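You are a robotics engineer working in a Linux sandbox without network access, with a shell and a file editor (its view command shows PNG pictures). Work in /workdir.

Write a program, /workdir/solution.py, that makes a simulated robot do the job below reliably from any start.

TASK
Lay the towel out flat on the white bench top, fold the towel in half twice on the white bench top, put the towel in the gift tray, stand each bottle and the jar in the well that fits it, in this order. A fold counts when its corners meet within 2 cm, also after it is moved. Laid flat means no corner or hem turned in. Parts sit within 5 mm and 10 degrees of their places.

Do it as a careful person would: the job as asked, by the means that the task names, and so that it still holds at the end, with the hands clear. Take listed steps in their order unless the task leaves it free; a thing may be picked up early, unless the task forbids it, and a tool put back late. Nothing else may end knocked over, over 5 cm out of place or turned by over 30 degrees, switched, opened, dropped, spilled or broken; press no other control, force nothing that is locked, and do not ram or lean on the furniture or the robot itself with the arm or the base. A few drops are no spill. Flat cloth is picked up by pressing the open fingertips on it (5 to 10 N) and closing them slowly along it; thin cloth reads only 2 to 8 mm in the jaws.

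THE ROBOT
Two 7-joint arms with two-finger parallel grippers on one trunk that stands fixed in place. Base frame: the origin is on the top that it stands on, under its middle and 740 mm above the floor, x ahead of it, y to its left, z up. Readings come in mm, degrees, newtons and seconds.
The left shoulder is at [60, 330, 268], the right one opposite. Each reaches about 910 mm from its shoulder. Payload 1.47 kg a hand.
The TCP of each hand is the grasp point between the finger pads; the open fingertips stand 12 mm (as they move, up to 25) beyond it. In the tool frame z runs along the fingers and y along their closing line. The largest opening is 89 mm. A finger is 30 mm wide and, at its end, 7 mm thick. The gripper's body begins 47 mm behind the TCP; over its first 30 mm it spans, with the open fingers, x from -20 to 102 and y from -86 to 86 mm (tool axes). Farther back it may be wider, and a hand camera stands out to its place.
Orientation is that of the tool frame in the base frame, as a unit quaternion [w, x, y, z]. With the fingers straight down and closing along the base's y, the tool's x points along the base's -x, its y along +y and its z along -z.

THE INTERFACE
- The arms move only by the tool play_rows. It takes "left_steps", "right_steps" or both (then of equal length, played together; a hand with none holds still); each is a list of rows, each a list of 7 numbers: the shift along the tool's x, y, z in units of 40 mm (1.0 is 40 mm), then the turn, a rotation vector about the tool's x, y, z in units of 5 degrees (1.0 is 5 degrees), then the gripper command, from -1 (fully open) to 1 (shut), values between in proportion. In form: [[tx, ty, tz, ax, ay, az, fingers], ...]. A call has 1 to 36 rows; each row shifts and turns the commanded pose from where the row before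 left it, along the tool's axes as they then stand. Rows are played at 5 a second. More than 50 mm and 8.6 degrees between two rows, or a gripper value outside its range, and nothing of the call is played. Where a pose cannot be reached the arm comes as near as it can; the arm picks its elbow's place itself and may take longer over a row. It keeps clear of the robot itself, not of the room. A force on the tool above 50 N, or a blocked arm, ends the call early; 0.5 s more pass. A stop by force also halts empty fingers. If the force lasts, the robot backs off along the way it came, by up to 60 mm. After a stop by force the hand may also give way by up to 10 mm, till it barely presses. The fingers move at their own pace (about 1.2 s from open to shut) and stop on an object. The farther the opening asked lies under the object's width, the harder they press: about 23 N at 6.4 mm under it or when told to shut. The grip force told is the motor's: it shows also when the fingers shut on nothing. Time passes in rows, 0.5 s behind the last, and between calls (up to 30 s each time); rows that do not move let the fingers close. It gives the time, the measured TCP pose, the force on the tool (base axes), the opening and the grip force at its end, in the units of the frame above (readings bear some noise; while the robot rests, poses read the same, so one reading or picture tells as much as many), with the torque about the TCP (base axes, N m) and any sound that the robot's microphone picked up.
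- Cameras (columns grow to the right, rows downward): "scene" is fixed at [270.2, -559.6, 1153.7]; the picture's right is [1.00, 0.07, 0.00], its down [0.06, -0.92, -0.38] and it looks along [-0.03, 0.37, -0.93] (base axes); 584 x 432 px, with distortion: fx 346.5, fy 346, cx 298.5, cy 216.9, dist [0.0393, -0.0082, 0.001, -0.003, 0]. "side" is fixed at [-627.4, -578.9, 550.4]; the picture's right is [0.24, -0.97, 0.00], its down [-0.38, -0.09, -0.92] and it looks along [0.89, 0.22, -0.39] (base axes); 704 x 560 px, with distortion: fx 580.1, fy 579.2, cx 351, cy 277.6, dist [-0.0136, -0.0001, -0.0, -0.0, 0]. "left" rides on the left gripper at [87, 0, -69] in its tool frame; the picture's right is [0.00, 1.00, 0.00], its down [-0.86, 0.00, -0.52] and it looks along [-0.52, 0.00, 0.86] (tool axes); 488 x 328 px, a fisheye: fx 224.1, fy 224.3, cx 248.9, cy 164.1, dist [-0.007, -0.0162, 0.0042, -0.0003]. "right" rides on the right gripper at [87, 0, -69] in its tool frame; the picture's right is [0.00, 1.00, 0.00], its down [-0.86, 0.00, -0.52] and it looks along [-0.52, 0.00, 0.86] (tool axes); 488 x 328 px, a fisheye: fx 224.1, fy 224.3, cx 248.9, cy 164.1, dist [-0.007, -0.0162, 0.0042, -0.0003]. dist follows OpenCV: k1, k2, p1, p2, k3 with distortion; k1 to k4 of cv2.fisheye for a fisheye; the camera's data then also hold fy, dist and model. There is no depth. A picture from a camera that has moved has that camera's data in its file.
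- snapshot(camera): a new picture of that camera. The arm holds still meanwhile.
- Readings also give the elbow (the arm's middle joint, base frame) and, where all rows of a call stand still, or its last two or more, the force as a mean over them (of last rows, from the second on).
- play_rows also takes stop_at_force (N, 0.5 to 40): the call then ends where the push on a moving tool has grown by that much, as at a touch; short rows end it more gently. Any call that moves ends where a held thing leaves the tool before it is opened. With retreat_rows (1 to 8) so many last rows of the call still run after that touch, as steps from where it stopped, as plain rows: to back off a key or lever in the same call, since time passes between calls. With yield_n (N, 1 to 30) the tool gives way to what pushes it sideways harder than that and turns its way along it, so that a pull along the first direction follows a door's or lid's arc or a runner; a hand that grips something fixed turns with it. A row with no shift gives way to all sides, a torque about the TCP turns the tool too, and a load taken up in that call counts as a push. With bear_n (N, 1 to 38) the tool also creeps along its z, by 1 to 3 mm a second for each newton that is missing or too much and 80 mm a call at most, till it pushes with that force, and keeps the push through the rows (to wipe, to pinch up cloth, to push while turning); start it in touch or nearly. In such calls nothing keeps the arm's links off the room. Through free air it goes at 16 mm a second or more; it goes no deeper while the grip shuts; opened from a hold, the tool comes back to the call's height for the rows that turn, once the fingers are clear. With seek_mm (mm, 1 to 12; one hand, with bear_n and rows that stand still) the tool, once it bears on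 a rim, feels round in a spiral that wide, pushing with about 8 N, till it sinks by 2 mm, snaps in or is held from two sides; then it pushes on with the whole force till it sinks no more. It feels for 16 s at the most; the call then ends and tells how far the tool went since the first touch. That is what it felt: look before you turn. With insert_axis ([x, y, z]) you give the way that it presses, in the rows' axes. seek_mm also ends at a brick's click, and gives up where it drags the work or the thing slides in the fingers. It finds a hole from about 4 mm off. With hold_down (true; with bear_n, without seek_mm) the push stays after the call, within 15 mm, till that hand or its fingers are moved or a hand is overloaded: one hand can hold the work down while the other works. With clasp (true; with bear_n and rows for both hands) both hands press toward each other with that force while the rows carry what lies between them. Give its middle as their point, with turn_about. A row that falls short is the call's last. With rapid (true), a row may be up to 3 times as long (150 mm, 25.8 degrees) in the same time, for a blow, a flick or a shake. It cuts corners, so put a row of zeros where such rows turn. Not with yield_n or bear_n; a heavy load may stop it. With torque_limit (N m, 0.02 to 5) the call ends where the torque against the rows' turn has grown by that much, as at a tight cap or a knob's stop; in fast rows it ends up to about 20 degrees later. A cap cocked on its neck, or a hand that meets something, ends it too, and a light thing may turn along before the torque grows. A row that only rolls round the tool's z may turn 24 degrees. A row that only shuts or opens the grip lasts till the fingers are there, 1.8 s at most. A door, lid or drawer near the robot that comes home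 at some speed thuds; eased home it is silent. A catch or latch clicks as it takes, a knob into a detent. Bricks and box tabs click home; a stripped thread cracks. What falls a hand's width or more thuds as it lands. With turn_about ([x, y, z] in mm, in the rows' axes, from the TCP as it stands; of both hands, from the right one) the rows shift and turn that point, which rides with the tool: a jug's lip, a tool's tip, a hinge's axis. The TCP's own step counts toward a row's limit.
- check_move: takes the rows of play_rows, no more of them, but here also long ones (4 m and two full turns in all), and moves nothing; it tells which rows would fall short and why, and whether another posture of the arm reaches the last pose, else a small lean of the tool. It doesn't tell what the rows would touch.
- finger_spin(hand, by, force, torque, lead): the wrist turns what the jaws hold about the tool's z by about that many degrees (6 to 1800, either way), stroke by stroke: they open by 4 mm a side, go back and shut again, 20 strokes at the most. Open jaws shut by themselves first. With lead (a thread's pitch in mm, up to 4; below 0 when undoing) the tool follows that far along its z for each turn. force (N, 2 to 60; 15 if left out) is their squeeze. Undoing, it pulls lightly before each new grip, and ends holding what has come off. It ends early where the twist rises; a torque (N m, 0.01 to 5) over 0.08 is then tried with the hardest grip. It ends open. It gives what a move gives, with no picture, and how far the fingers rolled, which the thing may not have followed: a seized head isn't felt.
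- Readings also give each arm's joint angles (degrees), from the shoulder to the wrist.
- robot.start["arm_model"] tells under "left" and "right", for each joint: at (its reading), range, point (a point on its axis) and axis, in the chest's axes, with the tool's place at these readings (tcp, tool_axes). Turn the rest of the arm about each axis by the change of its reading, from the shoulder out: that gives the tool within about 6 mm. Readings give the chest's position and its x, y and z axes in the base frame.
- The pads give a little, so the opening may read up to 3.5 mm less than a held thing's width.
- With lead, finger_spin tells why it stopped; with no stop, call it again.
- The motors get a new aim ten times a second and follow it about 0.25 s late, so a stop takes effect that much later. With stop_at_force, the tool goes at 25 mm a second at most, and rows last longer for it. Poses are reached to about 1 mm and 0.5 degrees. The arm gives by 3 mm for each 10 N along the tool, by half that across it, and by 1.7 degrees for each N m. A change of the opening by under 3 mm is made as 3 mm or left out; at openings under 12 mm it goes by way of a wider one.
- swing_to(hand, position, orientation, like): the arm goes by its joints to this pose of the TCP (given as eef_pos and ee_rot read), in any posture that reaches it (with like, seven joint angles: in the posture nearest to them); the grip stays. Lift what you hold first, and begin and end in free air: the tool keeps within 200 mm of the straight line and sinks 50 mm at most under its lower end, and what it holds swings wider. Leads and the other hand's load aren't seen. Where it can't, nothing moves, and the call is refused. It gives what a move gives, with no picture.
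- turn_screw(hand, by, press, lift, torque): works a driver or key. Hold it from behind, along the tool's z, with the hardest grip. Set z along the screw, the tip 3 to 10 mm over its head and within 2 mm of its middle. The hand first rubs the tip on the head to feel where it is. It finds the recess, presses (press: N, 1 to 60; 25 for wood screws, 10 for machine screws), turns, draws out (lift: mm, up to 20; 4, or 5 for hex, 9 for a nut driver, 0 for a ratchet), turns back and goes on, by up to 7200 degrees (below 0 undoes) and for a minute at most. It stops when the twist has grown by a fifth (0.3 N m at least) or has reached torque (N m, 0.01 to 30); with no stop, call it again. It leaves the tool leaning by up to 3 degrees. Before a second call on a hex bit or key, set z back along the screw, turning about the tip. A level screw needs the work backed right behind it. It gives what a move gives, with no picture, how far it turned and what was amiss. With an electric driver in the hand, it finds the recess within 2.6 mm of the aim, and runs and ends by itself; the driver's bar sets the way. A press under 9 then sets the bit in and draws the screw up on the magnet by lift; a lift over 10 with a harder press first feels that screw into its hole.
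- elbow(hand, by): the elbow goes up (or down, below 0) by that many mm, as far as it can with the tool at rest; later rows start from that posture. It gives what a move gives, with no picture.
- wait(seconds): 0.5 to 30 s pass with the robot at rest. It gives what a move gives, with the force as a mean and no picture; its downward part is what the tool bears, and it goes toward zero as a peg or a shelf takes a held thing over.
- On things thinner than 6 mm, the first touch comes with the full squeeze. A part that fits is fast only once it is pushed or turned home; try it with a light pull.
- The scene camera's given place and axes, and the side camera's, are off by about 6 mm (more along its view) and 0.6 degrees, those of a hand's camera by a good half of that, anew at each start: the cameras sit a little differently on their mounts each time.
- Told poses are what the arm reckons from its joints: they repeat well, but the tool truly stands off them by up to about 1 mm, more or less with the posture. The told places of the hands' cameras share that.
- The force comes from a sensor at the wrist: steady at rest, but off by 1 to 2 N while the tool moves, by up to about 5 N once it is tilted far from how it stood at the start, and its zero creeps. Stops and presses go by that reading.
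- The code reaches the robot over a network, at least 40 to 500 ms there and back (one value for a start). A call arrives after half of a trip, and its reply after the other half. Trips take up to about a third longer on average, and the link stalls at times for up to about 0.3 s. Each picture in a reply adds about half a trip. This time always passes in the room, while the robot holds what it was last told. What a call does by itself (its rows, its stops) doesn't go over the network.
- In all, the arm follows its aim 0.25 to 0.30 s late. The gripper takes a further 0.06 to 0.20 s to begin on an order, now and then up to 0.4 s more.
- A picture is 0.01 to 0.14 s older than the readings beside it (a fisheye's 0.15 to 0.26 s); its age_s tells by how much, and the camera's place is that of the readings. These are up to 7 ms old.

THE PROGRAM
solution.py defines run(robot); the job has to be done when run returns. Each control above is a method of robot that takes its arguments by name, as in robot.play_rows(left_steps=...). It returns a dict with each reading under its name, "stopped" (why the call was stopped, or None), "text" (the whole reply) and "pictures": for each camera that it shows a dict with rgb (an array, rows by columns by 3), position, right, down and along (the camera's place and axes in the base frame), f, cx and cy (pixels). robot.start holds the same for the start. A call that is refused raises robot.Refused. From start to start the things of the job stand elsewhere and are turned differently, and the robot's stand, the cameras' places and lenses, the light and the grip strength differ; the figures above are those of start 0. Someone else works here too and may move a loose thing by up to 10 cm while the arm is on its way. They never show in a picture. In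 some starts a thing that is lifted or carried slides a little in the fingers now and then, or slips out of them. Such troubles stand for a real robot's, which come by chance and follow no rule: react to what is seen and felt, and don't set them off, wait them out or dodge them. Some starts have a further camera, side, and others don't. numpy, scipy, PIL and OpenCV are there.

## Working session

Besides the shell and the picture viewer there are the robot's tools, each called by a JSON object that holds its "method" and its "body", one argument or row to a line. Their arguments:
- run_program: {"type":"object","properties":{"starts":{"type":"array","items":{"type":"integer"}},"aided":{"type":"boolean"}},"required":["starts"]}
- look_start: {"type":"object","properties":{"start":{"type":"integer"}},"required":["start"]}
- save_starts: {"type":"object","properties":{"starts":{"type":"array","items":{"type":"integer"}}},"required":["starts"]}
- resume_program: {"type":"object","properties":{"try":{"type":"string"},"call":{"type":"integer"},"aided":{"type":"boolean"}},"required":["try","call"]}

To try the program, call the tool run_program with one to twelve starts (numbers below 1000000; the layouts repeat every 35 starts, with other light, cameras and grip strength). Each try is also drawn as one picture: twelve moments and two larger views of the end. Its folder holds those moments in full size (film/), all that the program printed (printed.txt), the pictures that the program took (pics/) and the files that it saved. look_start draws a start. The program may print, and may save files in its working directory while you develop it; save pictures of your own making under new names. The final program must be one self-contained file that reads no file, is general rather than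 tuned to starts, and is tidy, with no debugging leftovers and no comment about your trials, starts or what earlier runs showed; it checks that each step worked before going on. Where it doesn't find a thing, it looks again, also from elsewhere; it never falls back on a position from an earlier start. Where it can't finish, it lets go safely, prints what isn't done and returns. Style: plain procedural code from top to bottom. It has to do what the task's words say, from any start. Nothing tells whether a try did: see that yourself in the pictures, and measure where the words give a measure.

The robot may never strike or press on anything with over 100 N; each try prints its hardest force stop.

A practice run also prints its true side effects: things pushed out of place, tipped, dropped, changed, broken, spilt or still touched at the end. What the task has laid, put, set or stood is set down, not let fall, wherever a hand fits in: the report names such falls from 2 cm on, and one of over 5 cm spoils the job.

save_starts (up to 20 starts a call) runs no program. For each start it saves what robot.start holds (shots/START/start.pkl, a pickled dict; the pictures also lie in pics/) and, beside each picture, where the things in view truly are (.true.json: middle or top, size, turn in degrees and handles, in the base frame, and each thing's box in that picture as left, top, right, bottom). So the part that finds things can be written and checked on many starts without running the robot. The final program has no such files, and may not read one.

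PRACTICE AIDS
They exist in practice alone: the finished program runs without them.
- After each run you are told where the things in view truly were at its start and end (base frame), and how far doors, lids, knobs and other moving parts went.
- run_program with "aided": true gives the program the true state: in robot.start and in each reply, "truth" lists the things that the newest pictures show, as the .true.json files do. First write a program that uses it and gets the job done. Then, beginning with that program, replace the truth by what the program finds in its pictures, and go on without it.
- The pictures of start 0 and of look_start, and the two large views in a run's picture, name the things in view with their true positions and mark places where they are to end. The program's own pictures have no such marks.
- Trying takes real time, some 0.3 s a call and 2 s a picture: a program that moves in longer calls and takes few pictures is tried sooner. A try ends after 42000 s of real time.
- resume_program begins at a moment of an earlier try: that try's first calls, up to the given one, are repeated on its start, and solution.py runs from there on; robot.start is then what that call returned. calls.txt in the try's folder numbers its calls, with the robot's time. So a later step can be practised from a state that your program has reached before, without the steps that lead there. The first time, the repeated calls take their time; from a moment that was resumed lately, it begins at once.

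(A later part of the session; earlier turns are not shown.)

View /workdir/view/a.png

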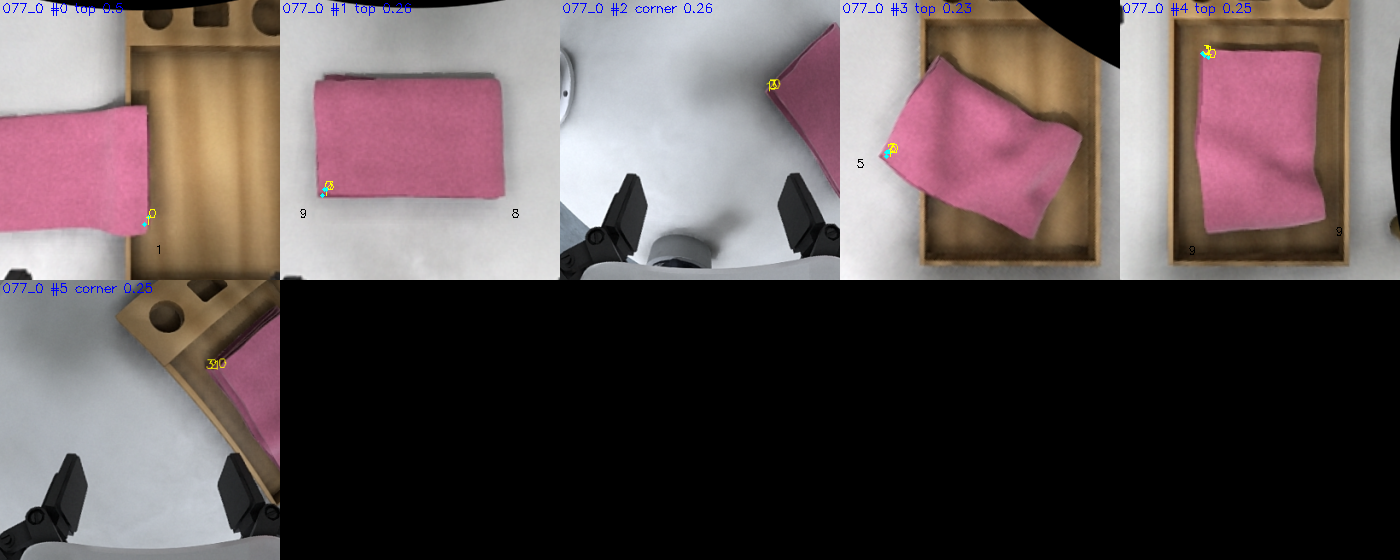

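```bash
cd /workdir && ls && wc -l src/*.py
```

```text
dev
pics
runs
shots
solution.py
src
start0
tools
view
   74 src/p0_head.py
  238 src/p1_motion.py
   90 src/p2_vision.py
  132 src/p3_towel_vision.py
  173 src/p4_things.py
  314 src/p5_flatten.py
  122 src/p6_fold.py
  206 src/p7_packet.py
  202 src/p8_containers.py
   43 src/p9_run.py
 1594 total
```

```bash
cd /workdir && cat src/p0_head.py src/p1_motion.py src/p2_vision.py
```

```text
"""Lay a towel out flat, fold it twice, put it in the gift tray and stand two bottles and a jar in their wells.

Lengths are in mm and angles in degrees, in the base frame. A hand's pose is (x, y, z, yaw, pitch, roll): with pitch and
roll at zero the fingers point down and the tool's x, the side of its camera, points along yaw.
"""
import itertools

import cv2
import numpy as np
from scipy.optimize import least_squares
from scipy.spatial.transform import Rotation

HANDS = ("left", "right")
OTHER = {"left": "right", "right": "left"}
SIDE = {"left": 1, "right": -1}
SHOULDER = {"left": np.array([60.0, 330.0, 268.0]), "right": np.array([60.0, -330.0, 268.0])}
CAMERA_ON_TOOL = np.array([87.0, 0.0, -69.0])
WIDEST = 88.8
# Balls (x, y, z, radius in the tool frame) that enclose the fingers, the body, the wrist and the camera.
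HAND_BALLS = np.array([[0, 22, 0, 24], [0, -22, 0, 24], [0, 42, -60, 40], [0, -42, -60, 40], [0, 0, -115, 56],
                       [0, 0, -175, 52], [0, 0, -245, 62], [87, 0, -69, 33], [62, 0, -112, 25]], float)

BENCH_SIZE = (800.0, 1280.0)
BENCH_FROM_TRAY = (-40.0, 350.0)
TRAY_SHAPE = (350.0, 205.0, 1.0)
TRAY_HEIGHT, TRAY_FLOOR = 26.0, 5.0
TRAY_SIDE, RIM_INSIDE = 102.5, 96.5     # across the tray, from its middle to its rim's outer and inner faces
BAY_ALONG, BAY_END = -32.0, 105.0       # along the tray, from its middle to the towel bay's middle and far end
WELLS_ALONG, WELL_PLAY = 140.0, 2.0
# Shapes are (length, width, corner radius). The skirt is the cap's height; grip is where the TCP takes the container.
CONTAINERS = {
    "shampoo bottle": {"colour": "purple", "body": (38, 26, 3), "cap": (36, 24, 9), "height": 102, "skirt": 18, "grip": 74},
    "conditioner bottle": {"colour": "teal", "body": (32, 32, 16), "cap": (24, 24, 12), "height": 88, "skirt": 16, "grip": 56},
    "jar": {"colour": "teal", "body": (46, 46, 23), "cap": (46, 46, 23), "height": 46, "skirt": 12, "grip": 49}}
TOWEL_LONG, TOWEL_SHORT = 440.0, 272.0
TOWEL_DIAGONAL = float(np.hypot(TOWEL_LONG, TOWEL_SHORT))

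# What the program knows so far: the robot, its newest readings, the openings asked for and the places found.
known = {}


class Trouble(Exception):
    """A step that cannot be done."""


# ---------------------------------------------------------------- plane geometry

def wrap(angle):
    return (angle + 180) % 360 - 180


def unit(v):
    return v / (np.linalg.norm(v) + 1e-9)


def heading(v):
    return float(np.degrees(np.arctan2(v[1], v[0])))


def direction(angle):
    return np.array([np.cos(np.radians(angle)), np.sin(np.radians(angle))])


def to_base(frame, along, across):
    """A point given in a frame (x, y, angle), in the base frame."""
    return np.asarray(frame[:2]) + np.multiply.outer(along, direction(frame[2])) \
        + np.multiply.outer(across, direction(frame[2] + 90))


def to_frame(frame, points):
    d = np.asarray(points)[..., :2] - frame[:2]
    return d @ direction(frame[2]), d @ direction(frame[2] + 90)


# ---------------------------------------------------------------- moving the arms

def tool_axes(angles):
    yaw, pitch, roll = np.moveaxis(np.asarray(angles, float), -1, 0)
    return Rotation.from_euler("ZYX", np.stack([yaw, -pitch, roll + 180], -1), degrees=True).as_matrix()


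def bearing(hand, point):
    return heading(np.asarray(point[:2]) - SHOULDER[hand][:2])


def unwound(hand, point, yaw):
    """The value of this yaw that the wrist reaches without passing its end stop."""
    return bearing(hand, point) + wrap(yaw - bearing(hand, point))


def pose_of(hand):
    reading = known["reading"]
    w, x, y, z = reading[hand + "_ee_rot"]
    yaw, pitch, roll = Rotation.from_quat([x, y, z, w]).as_euler("ZYX", degrees=True)
    point = reading[hand + "_eef_pos"]
    by_joints = bearing(hand, point) + SIDE[hand] * reading[hand + "_joint angles"][6]
    return np.array([*point, by_joints + wrap(yaw - by_joints), -pitch, wrap(roll - 180)])


def gap_of(hand):
    return known["reading"][hand + "_finger_gap"]


def force_on(hand):
    reading = known["reading"]
    return np.array(reading.get(hand + "_mean force", reading[hand + "_contact_force"]))


def pose(point, z, yaw, pitch=0.0, roll=0.0):
    return np.array([point[0], point[1], z, yaw, pitch, roll], float)


def at_height(p, z):
    return np.array([p[0], p[1], z, *p[3:]])


def balls_at(poses):
    poses = np.atleast_2d(poses)
    return poses[:, None, :3] + np.einsum("nij,bj->nbi", tool_axes(poses[:, 3:]), HAND_BALLS[:, :3])


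def arm_balls(hand, poses):
    """The centres of the hand's balls, followed by four along the forearm with the elbow up."""
    balls = balls_at(poses)
    wrist = balls[:, 6] - SHOULDER[hand]
    outward = wrist * [1, 1, 0] / np.linalg.norm(wrist[:, :2], axis=1, keepdims=True)
    wrist = wrist - 76 * outward
    length = np.linalg.norm(wrist, axis=1, keepdims=True)
    rise = np.arcsin(wrist[:, 2:] / length) + np.arccos(np.clip((length - 34670 / length) / 595, -1, 1))
    elbow = 298 * (np.cos(rise) * outward + np.sin(rise) * [0, 0, 1])
    forearm = SHOULDER[hand] + elbow[:, None] + np.linspace(0, 1, 4)[:, None] * (wrist - elbow)[:, None]
    return np.concatenate([balls, forearm], axis=1)


def hand_clearance(left_poses, right_poses):
    radii = np.concatenate([HAND_BALLS[:, 3], np.full(4, 62.0)])
    apart = np.linalg.norm(arm_balls("left", left_poses)[:, :, None] - arm_balls("right", right_poses)[:, None], axis=-1)
    return (apart - radii[:, None] - radii).min()


def reach_margin(hand, poses):
    """How far these poses are inside the arm's reach and the wrist's range.

    Fingers that point away from the shoulder swing the elbow aside, and there is less room for that toward the mast.
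    """
    poses = np.atleast_2d(poses)
    fingers = tool_axes(poses[:, 3:])[:, :, 2]
    flange = poses[:, :3] - 246.6 * fingers - SHOULDER[hand]
    along = (flange * fingers).sum(1)
    wrist = np.hypot(along, np.linalg.norm(flange - along[:, None] * fingers, axis=1) - 76)
    outward = np.degrees(np.arctan2(flange[:, 1], flange[:, 0]))
    away, aside = ((fingers[:, :2] * direction(outward + turn).T).sum(1) for turn in (0, -90 * SIDE[hand]))
    return min((645 - wrist).min(), 3 * (wrist - 134).min(), (np.hypot(flange[:, 0], flange[:, 1]) - 140).min(),
               3 * (168 - abs(poses[:, 3] - outward)).min(), 300 * (0.35 + np.clip(aside, 0, 0.3) - away).min())


def room_margin(hand, poses):
    """How far the hand stays from the walls round the bench, the mast and the two arms' columns."""
    balls, radii = balls_at(poses), HAND_BALLS[:, 3]
    margin = (np.hypot(balls[..., 0], balls[..., 1]) - 70 - radii).min()
    if "bench" in known:
        along, across = to_frame(known["bench"], balls)
        margin = min(margin, (np.minimum(BENCH_SIZE[0] / 2 - along, BENCH_SIZE[1] / 2 + 150 - abs(across)) - radii).min())
    for arm in HANDS:
        thickness = np.where(balls[..., 2] < 130, 65, 75 if arm == hand else 115)
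        margin = min(margin, (np.linalg.norm(balls[..., :2] - SHOULDER[arm][:2], axis=-1) - thickness - radii).min())
    return margin


def in_rows(ways, step=45.0, turn=8.0):
    """Cut each hand's list of poses into rows of limited length; the hands pass their poses together."""
    count = max(len(way) for way in ways.values())
    ways = {hand: list(way) + [way[-1]] * (count - len(way)) for hand, way in ways.items()}
    rows = {hand: [] for hand in ways}
    for k in range(1, count):
        legs = {hand: way[k] - way[k - 1] for hand, way in ways.items()}
        n = max(int(np.ceil(max(np.linalg.norm(leg[:3]) / step, np.linalg.norm(leg[3:]) / turn, 1)))
                for leg in legs.values())
        for hand, leg in legs.items():
            rows[hand] += [ways[hand][k - 1] + leg * (i + 1) / n for i in range(n)]
    return {hand: np.array(r) for hand, r in rows.items()}


def with_start(start, ways):
    return {hand: [start[hand], *way] for hand, way in ways.items()}


def way_margin(ways):
    """The least margin along planned ways: to the limits of reach, to the room and between the hands."""
    rows = in_rows({hand: [way[0], *way] for hand, way in ways.items()}, 60, 15)
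    margin = min(min(reach_margin(hand, r), room_margin(hand, r)) for hand, r in rows.items())
    return min(margin, hand_clearance(rows["left"], rows["right"]) - 15) if len(rows) == 2 else margin


def as_steps(hand, poses, gaps):
    poses = np.vstack([pose_of(hand), poses])
    axes = tool_axes(poses[:, 3:])
    shifts = np.einsum("nji,nj->ni", axes[:-1], np.diff(poses[:, :3], axis=0)) / 40
    turns = Rotation.from_matrix(axes[:-1].transpose(0, 2, 1) @ axes[1:]).as_rotvec(degrees=True) / 5
    return np.column_stack([shifts, turns, np.clip(1 - 2 * np.asarray(gaps) / WIDEST, -1, 1)]).tolist()


def reachable(hand, poses):
    """Whether the robot itself finds that the hand can go through these poses from where it is."""
    rows = in_rows({hand: [pose_of(hand), *poses]}, 200, 40)[hand]
    steps = as_steps(hand, rows, np.full(len(rows), known["gap"][hand]))
    return "every row is in reach" in known["robot"].check_move(**{hand + "_steps": steps})["text"]


def play(rows, gaps=None, **options):
    """Play up to 36 poses for each hand, with an opening for each. Returns why it stopped early, or None."""
    count = len(next(iter(rows.values())))
    left, right = (rows.get(hand, pose_of(hand)) for hand in HANDS)
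    if hand_clearance(left, right) < min(5, hand_clearance(pose_of("left"), pose_of("right")) - 2):
        raise Trouble("the hands would meet")
    gaps = {hand: np.broadcast_to((gaps or {}).get(hand, known["gap"][hand]), count) for hand in rows}
    steps = {hand + "_steps": as_steps(hand, rows[hand], gaps[hand]) for hand in rows}
    known["reading"] = known["robot"].play_rows(**steps, **options)
    known["gap"].update({hand: g[-1] for hand, g in gaps.items()})
    fell_short = "out of reach" in known["reading"]["text"]
    return known["reading"]["stopped"] or ("a pose was out of reach" if fell_short else None)


def let_slip(stopped):
    return stopped is not None and "left the tool" in stopped


def move(ways, gaps=None, step=45.0, **options):
    """Move each hand in straight lines through its list of poses. Returns why it stopped early, or None."""
    rows = in_rows({hand: [pose_of(hand), *way] for hand, way in ways.items()}, step)
    while len(next(iter(rows.values()))):
        stopped = play({hand: r[:36] for hand, r in rows.items()}, gaps, **options)
        if stopped:
            return stopped
        rows = {hand: r[36:] for hand, r in rows.items()}
    return None


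def go(ways, gaps=None, step=45.0):
    """Move through free air to the end, even if the fingers feel something leave them."""
    stopped = move(ways, gaps, step)
    for _ in range(3):
        if let_slip(stopped):
            stopped = move({hand: rest_of(way, pose_of(hand)) for hand, way in ways.items()}, gaps, step)
    if stopped:
        raise Trouble("an arm was stopped: " + stopped)


def rest_of(way, now):
    """The poses of a way that still lie ahead."""
    for k in range(1, len(way)):
        a, b = way[k - 1][:3], way[k][:3]
        if np.linalg.norm(now[:3] - a) + np.linalg.norm(b - now[:3]) < np.linalg.norm(b - a) + 3:
            return way[k:]
    return way


def set_fingers(gaps, rows=3):
    play({hand: np.tile(pose_of(hand), (rows, 1)) for hand in gaps},
         {hand: np.linspace(known["gap"][hand], gap, rows + 1)[1:] for hand, gap in gaps.items()})


def way_between(hand, start, goal, height):
    """Up to a safe height, across, round the arm's own column if need be, and down to the goal."""
    if np.allclose(start, goal, atol=3):
        return [goal]
    column = SHOULDER[hand][:2]
    first, last = at_height(start, max(start[2], height)), at_height(goal, max(goal[2], height))
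    middle = (first + last) / 2
    least = min(300, (np.linalg.norm(first[:2] - column) + np.linalg.norm(last[:2] - column)) / 2 + 40)
    if np.linalg.norm(middle[:2] - column) < least - 45:
        middle[:2] = column + least * direction((bearing(hand, first) + bearing(hand, last)) / 2)
    return [first, middle, last, goal]


def parked(hand):
    """A pose as far out to the hand's own side as the walls allow."""
    poses = [pose(SHOULDER[hand][:2] + 290 * direction(a * SIDE[hand]), 380, 0) for a in (45, 30, 15, 0)]
    return next((p for p in poses if room_margin(hand, p) > 20), poses[-1])


def unwind(hand):
    """Bring a raised arm whose first and third joints have wound up against each other back to its plain posture."""
    reading, here = known["reading"], pose_of(hand)
    joints, outward = reading[hand + "_joint angles"], bearing(hand, here)
    if abs(joints[2]) < 45 or here[2] < 220:
        return
    plain = [-SIDE[hand] * outward, joints[1] * np.cos(np.radians(joints[2])), 0, joints[3], 0, joints[5],
             SIDE[hand] * (here[3] - outward)]
    try:
        known["reading"] = known["robot"].swing_to(hand=hand, position=list(reading[hand + "_eef_pos"]),
                                                   orientation=list(reading[hand + "_ee_rot"]), like=list(map(float, plain)))
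    except known["robot"].Refused:
        pass


def travel(goals, gaps=None, height=170.0):
    """Bring the hands to their goals, or else aside, over everything on the bench and clear of each other."""
    start = {hand: pose_of(hand) for hand in HANDS}
    end = {hand: goals.get(hand, parked(hand)) for hand in HANDS}
    stops = [dict(zip(HANDS, pair)) for pair in itertools.product(*((end[h], parked(h), start[h]) for h in HANDS))]
    needed = min(15, *(hand_clearance(stop["left"], stop["right"]) - 1 for stop in (start, end)))
    best = (-np.inf, None)
    for between in itertools.chain(*(itertools.permutations(stops[1:-1], n) for n in range(3))):
        route = [start, *between, end]
        legs = [{hand: way_between(hand, a[hand], b[hand], height) for hand in HANDS} for a, b in zip(route, route[1:])]
        best = max(best, (min(hand_clearance(*in_rows(with_start(a, leg)).values()) for a, leg in zip(route, legs)), legs),
                   key=lambda entry: entry[0])
        if best[0] >= needed:
            break
    for leg in best[1]:
        go(leg, gaps)
# ---------------------------------------------------------------- pictures

def camera_axes(pic):
    return np.column_stack([pic["right"], pic["down"], pic["along"]])


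def remounted(pic, offset):
    """A picture whose camera is shifted and turned by an offset, given along and about its own axes."""
    axes = camera_axes(pic)
    right, down, along = (axes @ Rotation.from_rotvec(offset[3:], degrees=True).as_matrix()).T
    return {**pic, "position": pic["position"] + axes @ offset[:3], "right": right, "down": down, "along": along}


def picture(camera):
    pic = known["robot"].snapshot(camera=camera)["pictures"][camera]
    return remounted(pic, known["mount"].get(camera, np.zeros(6)))


def project(pic, points):
    d = np.asarray(points, float) - pic["position"]
    x, y, z, k = d @ pic["right"], d @ pic["down"], d @ pic["along"], pic["dist"]
    if pic["model"] == "fisheye":
        r = np.hypot(x, y) + 1e-9
        theta = np.arctan2(r, z)
        t2 = np.minimum(theta, 1.5) ** 2
        scale = theta * (1 + t2 * (k[0] + t2 * (k[1] + t2 * (k[2] + t2 * k[3])))) / r
        u, v = x * scale, y * scale
    else:
        x, y = (np.clip(c / np.maximum(z, 1e-3), -1.4, 1.4) for c in (x, y))
        r2 = x * x + y * y
        scale = 1 + r2 * (k[0] + r2 * (k[1] + r2 * k[4]))
        u = x * scale + 2 * k[2] * x * y + k[3] * (r2 + 2 * x * x)
        v = y * scale + k[2] * (r2 + 2 * y * y) + 2 * k[3] * x * y
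    return np.stack([u * pic["f"] + pic["cx"], v * pic["fy"] + pic["cy"]], -1)


def sample(pic, image, points, z):
    """The values that an image of this camera shows at points (rows by columns by 2) of a level plane."""
    uv = project(pic, np.concatenate([points, np.full(points.shape[:-1] + (1,), z)], -1)).astype(np.float32)
    return cv2.remap(image, uv[..., 0], uv[..., 1], cv2.INTER_LINEAR)


def grid(centre, half, mm):
    ticks = np.arange(-half, half + mm / 2, mm)
    return np.stack(np.meshgrid(centre[0] + ticks, centre[1] + ticks), -1)


def unhidden(pic):
    """1 where a picture shows the room, 0 on a fisheye's dark rim and on the hand's own open fingers."""
    v, u = np.indices(pic["rgb"].shape[:2])
    seen = (u > 1) & (v > 1) & (u < u.max() - 1) & (v < v.max() - 1)
    if pic["model"] == "fisheye":
        x, y = (u - pic["cx"]) / pic["f"], (v - pic["cy"]) / pic["f"]
        seen &= (np.hypot(x, y) < 1.0) & ((y < 0.09) | ((abs(x) < 0.25) & (y < 0.48)))
    return seen.astype(np.float32)


def balanced(pic):
    """The picture's colours, scaled so that the white bench reads 1."""
    rgb = pic["rgb"].astype(np.float32)
    pixels = rgb[unhidden(pic) > 0][::5]
    pale = pixels[np.ptp(pixels, axis=1) < 0.25 * pixels.max(1)]
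    light = pale.sum(1)
    return rgb / np.median(pale[light >= np.percentile(light, 50)], axis=0)


def view_pose(hand, point, height, yaw):
    """The pose that holds the camera over a point, with that point in the middle of the picture's free part."""
    p = pose(point, height, unwound(hand, point, yaw), 15)
    p[:3] -= tool_axes(p[3:]) @ CAMERA_ON_TOOL
    return p


def look_down(point, height, yaws, hands=HANDS):
    """Take a picture from above a point, with the hand and the yaw that get there best. Returns hand and picture."""
    options = []
    for hand, yaw, back in itertools.product(hands, yaws, (0, 50, 100, 150)):
        over = point + back * unit(np.array([380.0, 0.0]) - point)
        goal = view_pose(hand, over, height, yaw)
        margin = min(reach_margin(hand, goal), room_margin(hand, goal))
        now = pose_of(hand)
        effort = np.linalg.norm(goal[:2] - now[:2]) / 5 + abs(goal[3] - now[3])
        options.append((20 * min(margin, 10) - 4 * back - effort, hand, goal))
    _, hand, goal = max(options, key=lambda option: option[0])
    travel({hand: goal}, {hand: WIDEST})
    for arm in HANDS:
        unwind(arm)
    return hand, picture(hand)
```

```bash
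cd /workdir && cat src/p3_towel_vision.py src/p4_things.py
```

```text
# ---------------------------------------------------------------- seeing the towel

def resampled(contour):
    """A closed contour with one point a millimetre, running counter-clockwise."""
    if cv2.contourArea(contour.astype(np.float32), True) < 0:
        contour = contour[::-1]
    closed = np.vstack([contour, contour[:1]])
    run = np.concatenate([[0], np.cumsum(np.linalg.norm(np.diff(closed, axis=0), axis=1))])
    at = np.arange(0, run[-1], 1.0)
    return np.column_stack([np.interp(at, run, closed[:, 0]), np.interp(at, run, closed[:, 1])])


def towel_in(pic, centre, half=380, z=3.0, mm=1.0):
    """The towel's outline on a level plane, or None where the picture does not show it."""
    points = grid(centre, half, mm)
    top = sample(pic, balanced(pic), points, z)
    seen = sample(pic, unhidden(pic), points, z) > 0.99
    red, green, blue = np.moveaxis(cv2.GaussianBlur(top, (0, 0), 1.0), -1, 0)
    pink = (red + blue) / 2 - green
    sure = (pink > 0.2 * (red + green + blue + 0.2) / 3) & (red > blue) & (blue > 0.9 * green) & seen
    count, labels, stats, _ = cv2.connectedComponentsWithStats(sure.astype(np.uint8))
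    if count < 2 or stats[1:, cv2.CC_STAT_AREA].max() * mm * mm < 3000:
        return None
    sure = (labels == 1 + stats[1:, cv2.CC_STAT_AREA].argmax()).astype(np.uint8)
    inner = cv2.erode(sure, np.ones((7, 7), np.uint8)).astype(np.float32)
    weight = cv2.GaussianBlur(inner, (0, 0), 6)
    level = cv2.GaussianBlur(pink * inner, (0, 0), 6) / np.maximum(weight, 1e-4)
    mask = ((pink > level / 2) & (weight > 0.003) & seen | (inner > 0)).astype(np.uint8)
    contour = max(cv2.findContours(mask, cv2.RETR_EXTERNAL, cv2.CHAIN_APPROX_NONE)[0], key=cv2.contourArea)[:, 0]
    open_view = cv2.erode(seen.astype(np.uint8), np.ones((7, 7), np.uint8), borderValue=0)
    outline = resampled(points[0, 0] + mm * contour.astype(float))
    return {"outline": outline, "area": cv2.contourArea(outline.astype(np.float32)), "picture": pic,
            "centre": points[mask > 0].mean(0), "whole": open_view[contour[:, 1], contour[:, 0]].all()}


def fitted_line(points):
    middle = points.mean(0)
    way = np.linalg.svd(points - middle, full_matrices=False)[2][0]
    return middle, way * np.sign(way @ (points[-1] - points[0]))


def crossing(line_a, line_b):
    (p, u), (q, v) = line_a, line_b
    return p + u * np.linalg.lstsq(np.column_stack([u, -v]), q - p, rcond=None)[0][0]


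def straight_run(outline, start, sense):
    """How far the outline runs straight on from a corner, and its direction there."""
    length = 20
    for longer in range(30, min(len(outline) // 2, 520), 10):
        points = outline[(start + sense * np.arange(5, longer)) % len(outline)]
        middle, way = fitted_line(points)
        if abs((points - middle) @ [-way[1], way[0]]).max() > 1.5 + 0.015 * longer:
            break
        length = longer
    return length, fitted_line(outline[(start + sense * np.arange(5, min(length, 50))) % len(outline)]), \
        outline[(start + sense * length) % len(outline)]


def shadow_beside(pic, grey, tip, way, outward, length):
    """How much darker the bench is just outside an edge than farther off: a crease throws a shadow, a hem hardly."""
    along = tip + np.arange(8, min(length, 50), 3)[:, None] * way
    profile = np.median(sample(pic, grey, along[:, None] + np.arange(5, 24, 2)[:, None] * outward, 0.0), axis=0)
    return max(0.0, 1 - profile[:2].mean() / max(profile[3:].max(), 1e-3))


def corners_of(towel):
    """The outline's pointed places, each with how much it looks like one of the towel's own corners (0 to 1)."""
    outline, pic = towel["outline"], towel["picture"]
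    grey = balanced(pic)[..., 1].copy()
    ahead, behind = np.roll(outline, -16, 0) - outline, outline - np.roll(outline, 16, 0)
    bend = wrap(np.degrees(np.arctan2(ahead[:, 1], ahead[:, 0]) - np.arctan2(behind[:, 1], behind[:, 0])))
    peaks = (bend > 35) & (bend >= np.max([np.roll(bend, k) for k in range(-14, 15)], axis=0))
    corners = []
    for i in np.nonzero(peaks)[0]:
        runs = [straight_run(outline, i, sense) for sense in (1, -1)]
        ways = [line[1] for _, line, _ in runs]
        angle = wrap(heading(ways[1]) - heading(ways[0]))
        if not 0 < angle < 150:
            continue
        tip = crossing(runs[0][1], runs[1][1])
        blunt = np.linalg.norm(outline - tip, axis=1).min()
        if blunt > 7:
            tip = outline[i]
        shadow = max(shadow_beside(pic, grey, tip, way, direction(heading(way) - 90 * sense), run[0])
                     for way, run, sense in zip(ways, runs, (1, -1)))
        shortest = min(run[0] for run in runs)
        likeness = np.exp(-((angle - 90) / 22) ** 2 - (max(shadow - 0.1, 0) / 0.08) ** 2 - (max(blunt - 3, 0) / 4) ** 2) \
            * min(1.0, 0.4 + shortest / 80)
        corners.append({"tip": tip, "inward": heading(ways[0] + ways[1]), "angle": angle, "shadow": shadow,
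                        "likeness": likeness, "edges": [(run[0], unit(run[2] - tip)) for run in runs]})
    return corners


def long_axis(outline):
    (_, _), (width, height), angle = cv2.minAreaRect(outline.astype(np.float32))
    return angle if width > height else angle + 90


def search_towel():
    """A rough outline of the towel, from the fixed camera or else from the hands'."""
    middle = known["bench"][:2]
    towel = towel_in(picture("scene"), middle, 760, mm=2.0)
    if towel is None:
        travel({})
        towel = towel_in(picture("scene"), middle, 760, mm=2.0)
    for y in (0, 300, -300):
        if towel is None:
            towel = towel_in(look_down(np.array([350.0, y]), 520, (0,))[1], middle, 760, mm=2.0)
    if towel is None:
        raise Trouble("the towel is not to be seen")
    return towel


def look_at_towel(centre=None, axis=90.0, height=490):
    """The towel's whole outline, seen from right above it."""
    towel = None
    for _ in range(4):
        if centre is None:
            rough = search_towel()
            centre, axis = rough["centre"], long_axis(rough["outline"])
        hand, pic = look_down(centre, height, (axis + 90, axis - 90))
        towel = towel_in(pic, centre)
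        if towel is not None and towel["whole"]:
            break
        centre, axis = (None, axis) if towel is None else (towel["centre"], long_axis(towel["outline"]))
        height += 25
    if towel is None:
        raise Trouble("the towel is not to be seen")
    return {**towel, "hand": hand}


# ---------------------------------------------------------------- seeing the tray and the containers

def tint(pic, colour):
    """For each pixel, how much it has of a colour: 0 for none, about 1 for the full colour."""
    red, green, blue = np.moveaxis(balanced(pic), -1, 0)
    amount = {"wood": 6 * np.minimum(red - green, green - blue), "teal": 4.5 * (np.minimum(green, blue) - red),
              "purple": 6 * np.minimum(blue - red, 3 * (red - green))}[colour]
    return np.maximum(amount, 0) * unhidden(pic)


def spot(plane, points, shape, angles, band):
    """Where the values at a grid of points are most higher inside a shape than round it: contrast and frame."""
    mm = points[0, 1, 0] - points[0, 0, 0]
    offsets = grid([0, 0], mm * np.ceil((np.hypot(*shape[:2]) / 2 + band) / mm), mm)
    best = (-np.inf, None)
    for angle in angles:
        beyond = [abs(c) - side / 2 + shape[2] for c, side in zip(to_frame([0, 0, angle], offsets), shape)]
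        distance = np.hypot(*np.maximum(beyond, 0)) + np.minimum(np.maximum(*beyond), 0) - shape[2]
        inside, outside = (abs(distance - sense * band / 2) < band / 2 for sense in (-1, 1))
        response = cv2.filter2D(plane, -1, inside / inside.sum() - outside / outside.sum())
        peak = np.unravel_index(response.argmax(), response.shape)
        best = max(best, (response[peak], np.array([*points[peak], angle])), key=lambda entry: entry[0])
    return best


def fit_rim(pic, image, shape, frame, top, foot, reaches):
    """Fit a shape to the rim where an image falls off outward. Returns its frame, the share that fits and its growth.

    The rim is seen at the height top, except where the shape's side faces the camera: there it is seen at foot.
    """
    ways = direction(np.arange(2.5, 360, 5)).T
    rim = resampled(np.sign(ways) * (np.array(shape[:2]) / 2 - shape[2]) + shape[2] * ways)
    slope = np.roll(rim, -1, 0) - np.roll(rim, 1, 0)
    outward = np.degrees(np.arctan2(-slope[:, 0], slope[:, 1]))
    frame, growth = np.array(frame, float), 0.0
    for reach in reaches:
        normals, spokes = direction(outward + frame[2]).T, to_base([0, 0, frame[2]], *rim.T)
        points = frame[:2] + spokes + growth * normals
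        z = np.where(((pic["position"][:2] - points) * normals).sum(1) > 0, foot, top)[:, None, None]
        ticks = np.arange(-reach - 2, reach + 2.1, 0.25)
        lines = points[:, None] + ticks[:, None] * normals[:, None]
        fall = -np.gradient(cv2.GaussianBlur(sample(pic, image, lines, z), (0, 0), 3, sigmaY=1), axis=1)[:, 8:-8]
        offsets = ticks[8:-8][fall.argmax(1)]
        usable = (fall.max(1) > 0.006) & (sample(pic, unhidden(pic), lines, z).min(1) > 0.99)
        lever = np.radians(spokes[:, 0] * normals[:, 1] - spokes[:, 1] * normals[:, 0])
        effect = np.column_stack([normals, lever, np.ones(len(rim))])
        weights = usable * 1.0
        for width in (4, 2, 1, 0.7, 0.7):
            change = np.linalg.solve((effect.T * weights) @ effect + 0.02 * np.eye(4), (effect.T * weights) @ offsets)
            weights = usable / (1 + ((offsets - effect @ change) / width) ** 2) ** 2
        frame, growth = frame + change[:3], growth + change[3]
    return frame, (weights > 0.1).mean(), growth


def tray_in(pic, near, half):
    """The tray's frame, pointing away from the robot, as a picture shows it, or None."""
    wood, points = tint(pic, "wood"), grid(near, half, 5)
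    plane = sample(pic, np.minimum(2 * wood, 1), points, TRAY_HEIGHT)
    contrast, frame = spot(plane, points, TRAY_SHAPE, range(-90, 90, 3), 20)
    if contrast < 0.4:
        return None
    if pic["model"] != "fisheye":
        return frame
    frame, share, growth = fit_rim(pic, wood, TRAY_SHAPE, frame, TRAY_HEIGHT, 0, (10, 3))
    return frame if share > 0.4 and abs(growth) < 6 else None


def tray_unmoved(pic):
    frame, share, _ = fit_rim(pic, tint(pic, "wood"), TRAY_SHAPE, known["tray"], TRAY_HEIGHT, 0, (10, 3))
    along, across = to_frame(known["tray"], frame)
    return share > 0.3 and abs(along) < 6 and abs(across) < 2.5 and abs(frame[2] - known["tray"][2]) < 1.5


def well_in(pic, name):
    """The frame of the well that fits a container, as a picture shows it, or None."""
    dark = -2 * balanced(pic)[..., 0]
    points = grid(to_base(known["tray"], WELLS_ALONG, 0), 105, 0.75)
    shape = np.add(CONTAINERS[name]["body"], [WELL_PLAY, WELL_PLAY, WELL_PLAY / 2])
    frame = spot(sample(pic, dark, points, TRAY_HEIGHT), points, shape, [known["tray"][2] + 90], 2.0)[1]
    frame, share, growth = fit_rim(pic, dark, shape, frame, TRAY_HEIGHT, TRAY_HEIGHT, (2.5, 1.5))
    return np.array([*frame[:2], known["tray"][2] + 90]) if share > 0.7 and abs(growth) < 1.8 else None


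def cap_in(pic, name, near, half, floor=0.0):
    """The frame of a container that stands on the bench, or at the height floor, as a picture shows its cap, or None."""
    kind, points = CONTAINERS[name], grid(near, half, 2)
    colour, top = tint(pic, kind["colour"]), floor + kind["height"]
    along, across = to_frame(known["bench"], points)
    plane = sample(pic, np.minimum(2 * colour, 1), points, top - kind["skirt"] / 2)
    plane *= (abs(along) < BENCH_SIZE[0] / 2 + 30) & (abs(across) < BENCH_SIZE[1] / 2 + 30)
    contrast, frame = spot(plane, points, kind["cap"], [0] if is_round(name) else range(0, 180, 15), 10)
    if contrast < 0.4:
        return None
    if pic["model"] != "fisheye":
        return frame
    frame, share, growth = fit_rim(pic, colour, kind["cap"], frame, top, top - kind["skirt"], (6, 3, 2))
    return frame if share > 0.6 and abs(growth) < 2.5 else None


def is_round(name):
    return CONTAINERS[name]["body"][0] == CONTAINERS[name]["body"][1]


def look_at_tray():
    """Measure the tray from above, after finding it again if it is not where it was."""
    for attempt in range(4):
        pic = look_down(to_base(known["tray"], 20, 0), 340, known["tray"][2] + np.array([90, -90]), ["right"])[1]
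        frame = tray_in(pic, known["tray"][:2], 330)
        if frame is not None:
            known["tray"] = frame
            return pic
        travel({})
        known["tray"] = search_tray()
    raise Trouble("the tray is not to be seen")


def search_tray():
    """The tray's rough frame, from the fixed camera or else from the right hand's."""
    frame = tray_in(picture("scene"), (400, -300), 700)
    for turn in (0, 40, -40):
        if frame is None:
            point = SHOULDER["right"][:2] + 300 * direction(turn)
            travel({"right": view_pose("right", point, 480, turn)}, height=300)
            frame = tray_in(picture("right"), point, 500)
        if frame is None:
            frame = tray_in(picture("scene"), (400, -300), 700)
    if frame is None:
        raise Trouble("the tray is not to be seen")
    return frame


def calibrate_right_camera():
    """Find how the right camera sits on its mount: the offset with which all views put the wells at the same places.

    Returns these places.
    """
    def places(offset):
        found = []
        for pic, wells in views:
            true = remounted(pic, offset)
            rays = (wells - pic["position"]) @ camera_axes(pic) @ camera_axes(true).T
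            found.append(true["position"] + rays * (TRAY_HEIGHT - true["position"][2]) / rays[:, 2:])
        return np.array(found)

    def disagreement(offset):
        spread = places(offset) - places(offset).mean(0)
        return np.concatenate([spread.ravel() / 0.3, offset / ([3.5] * 3 + [0.4] * 3)])

    for _ in range(3):
        views = []
        for along, height, turn in (0, 380, 90), (-140, 235, 90), (0, 235, 90), (0, 235, 0), (0, 235, -90), (-140, 235, -90):
            point = to_base(known["tray"], WELLS_ALONG + along, 0)
            pic = look_down(point, height, [known["tray"][2] + turn], ["right"])[1]
            wells = [well_in(pic, name) for name in CONTAINERS]
            if all(well is not None for well in wells):
                views.append((pic, np.array([[*well[:2], TRAY_HEIGHT] for well in wells])))
        fit = least_squares(disagreement, np.zeros(6)) if len(views) > 3 else None
        if fit and abs(fit.fun).max() < 6:
            known["mount"]["right"] = fit.x
            return places(fit.x).mean(0)
        look_at_tray()
    raise Trouble("the wells are not to be seen")


def survey():
    """Find the tray, its wells and the bench on which it stands square."""
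    known["tray"] = search_tray()
    known["bench"] = np.array([*to_base(known["tray"], *BENCH_FROM_TRAY), known["tray"][2]])
    look_at_tray()
    wells = calibrate_right_camera()
    look_at_tray()
    known["wells"] = {name: to_frame(known["tray"], well) for name, well in zip(CONTAINERS, wells)}
    return True
```

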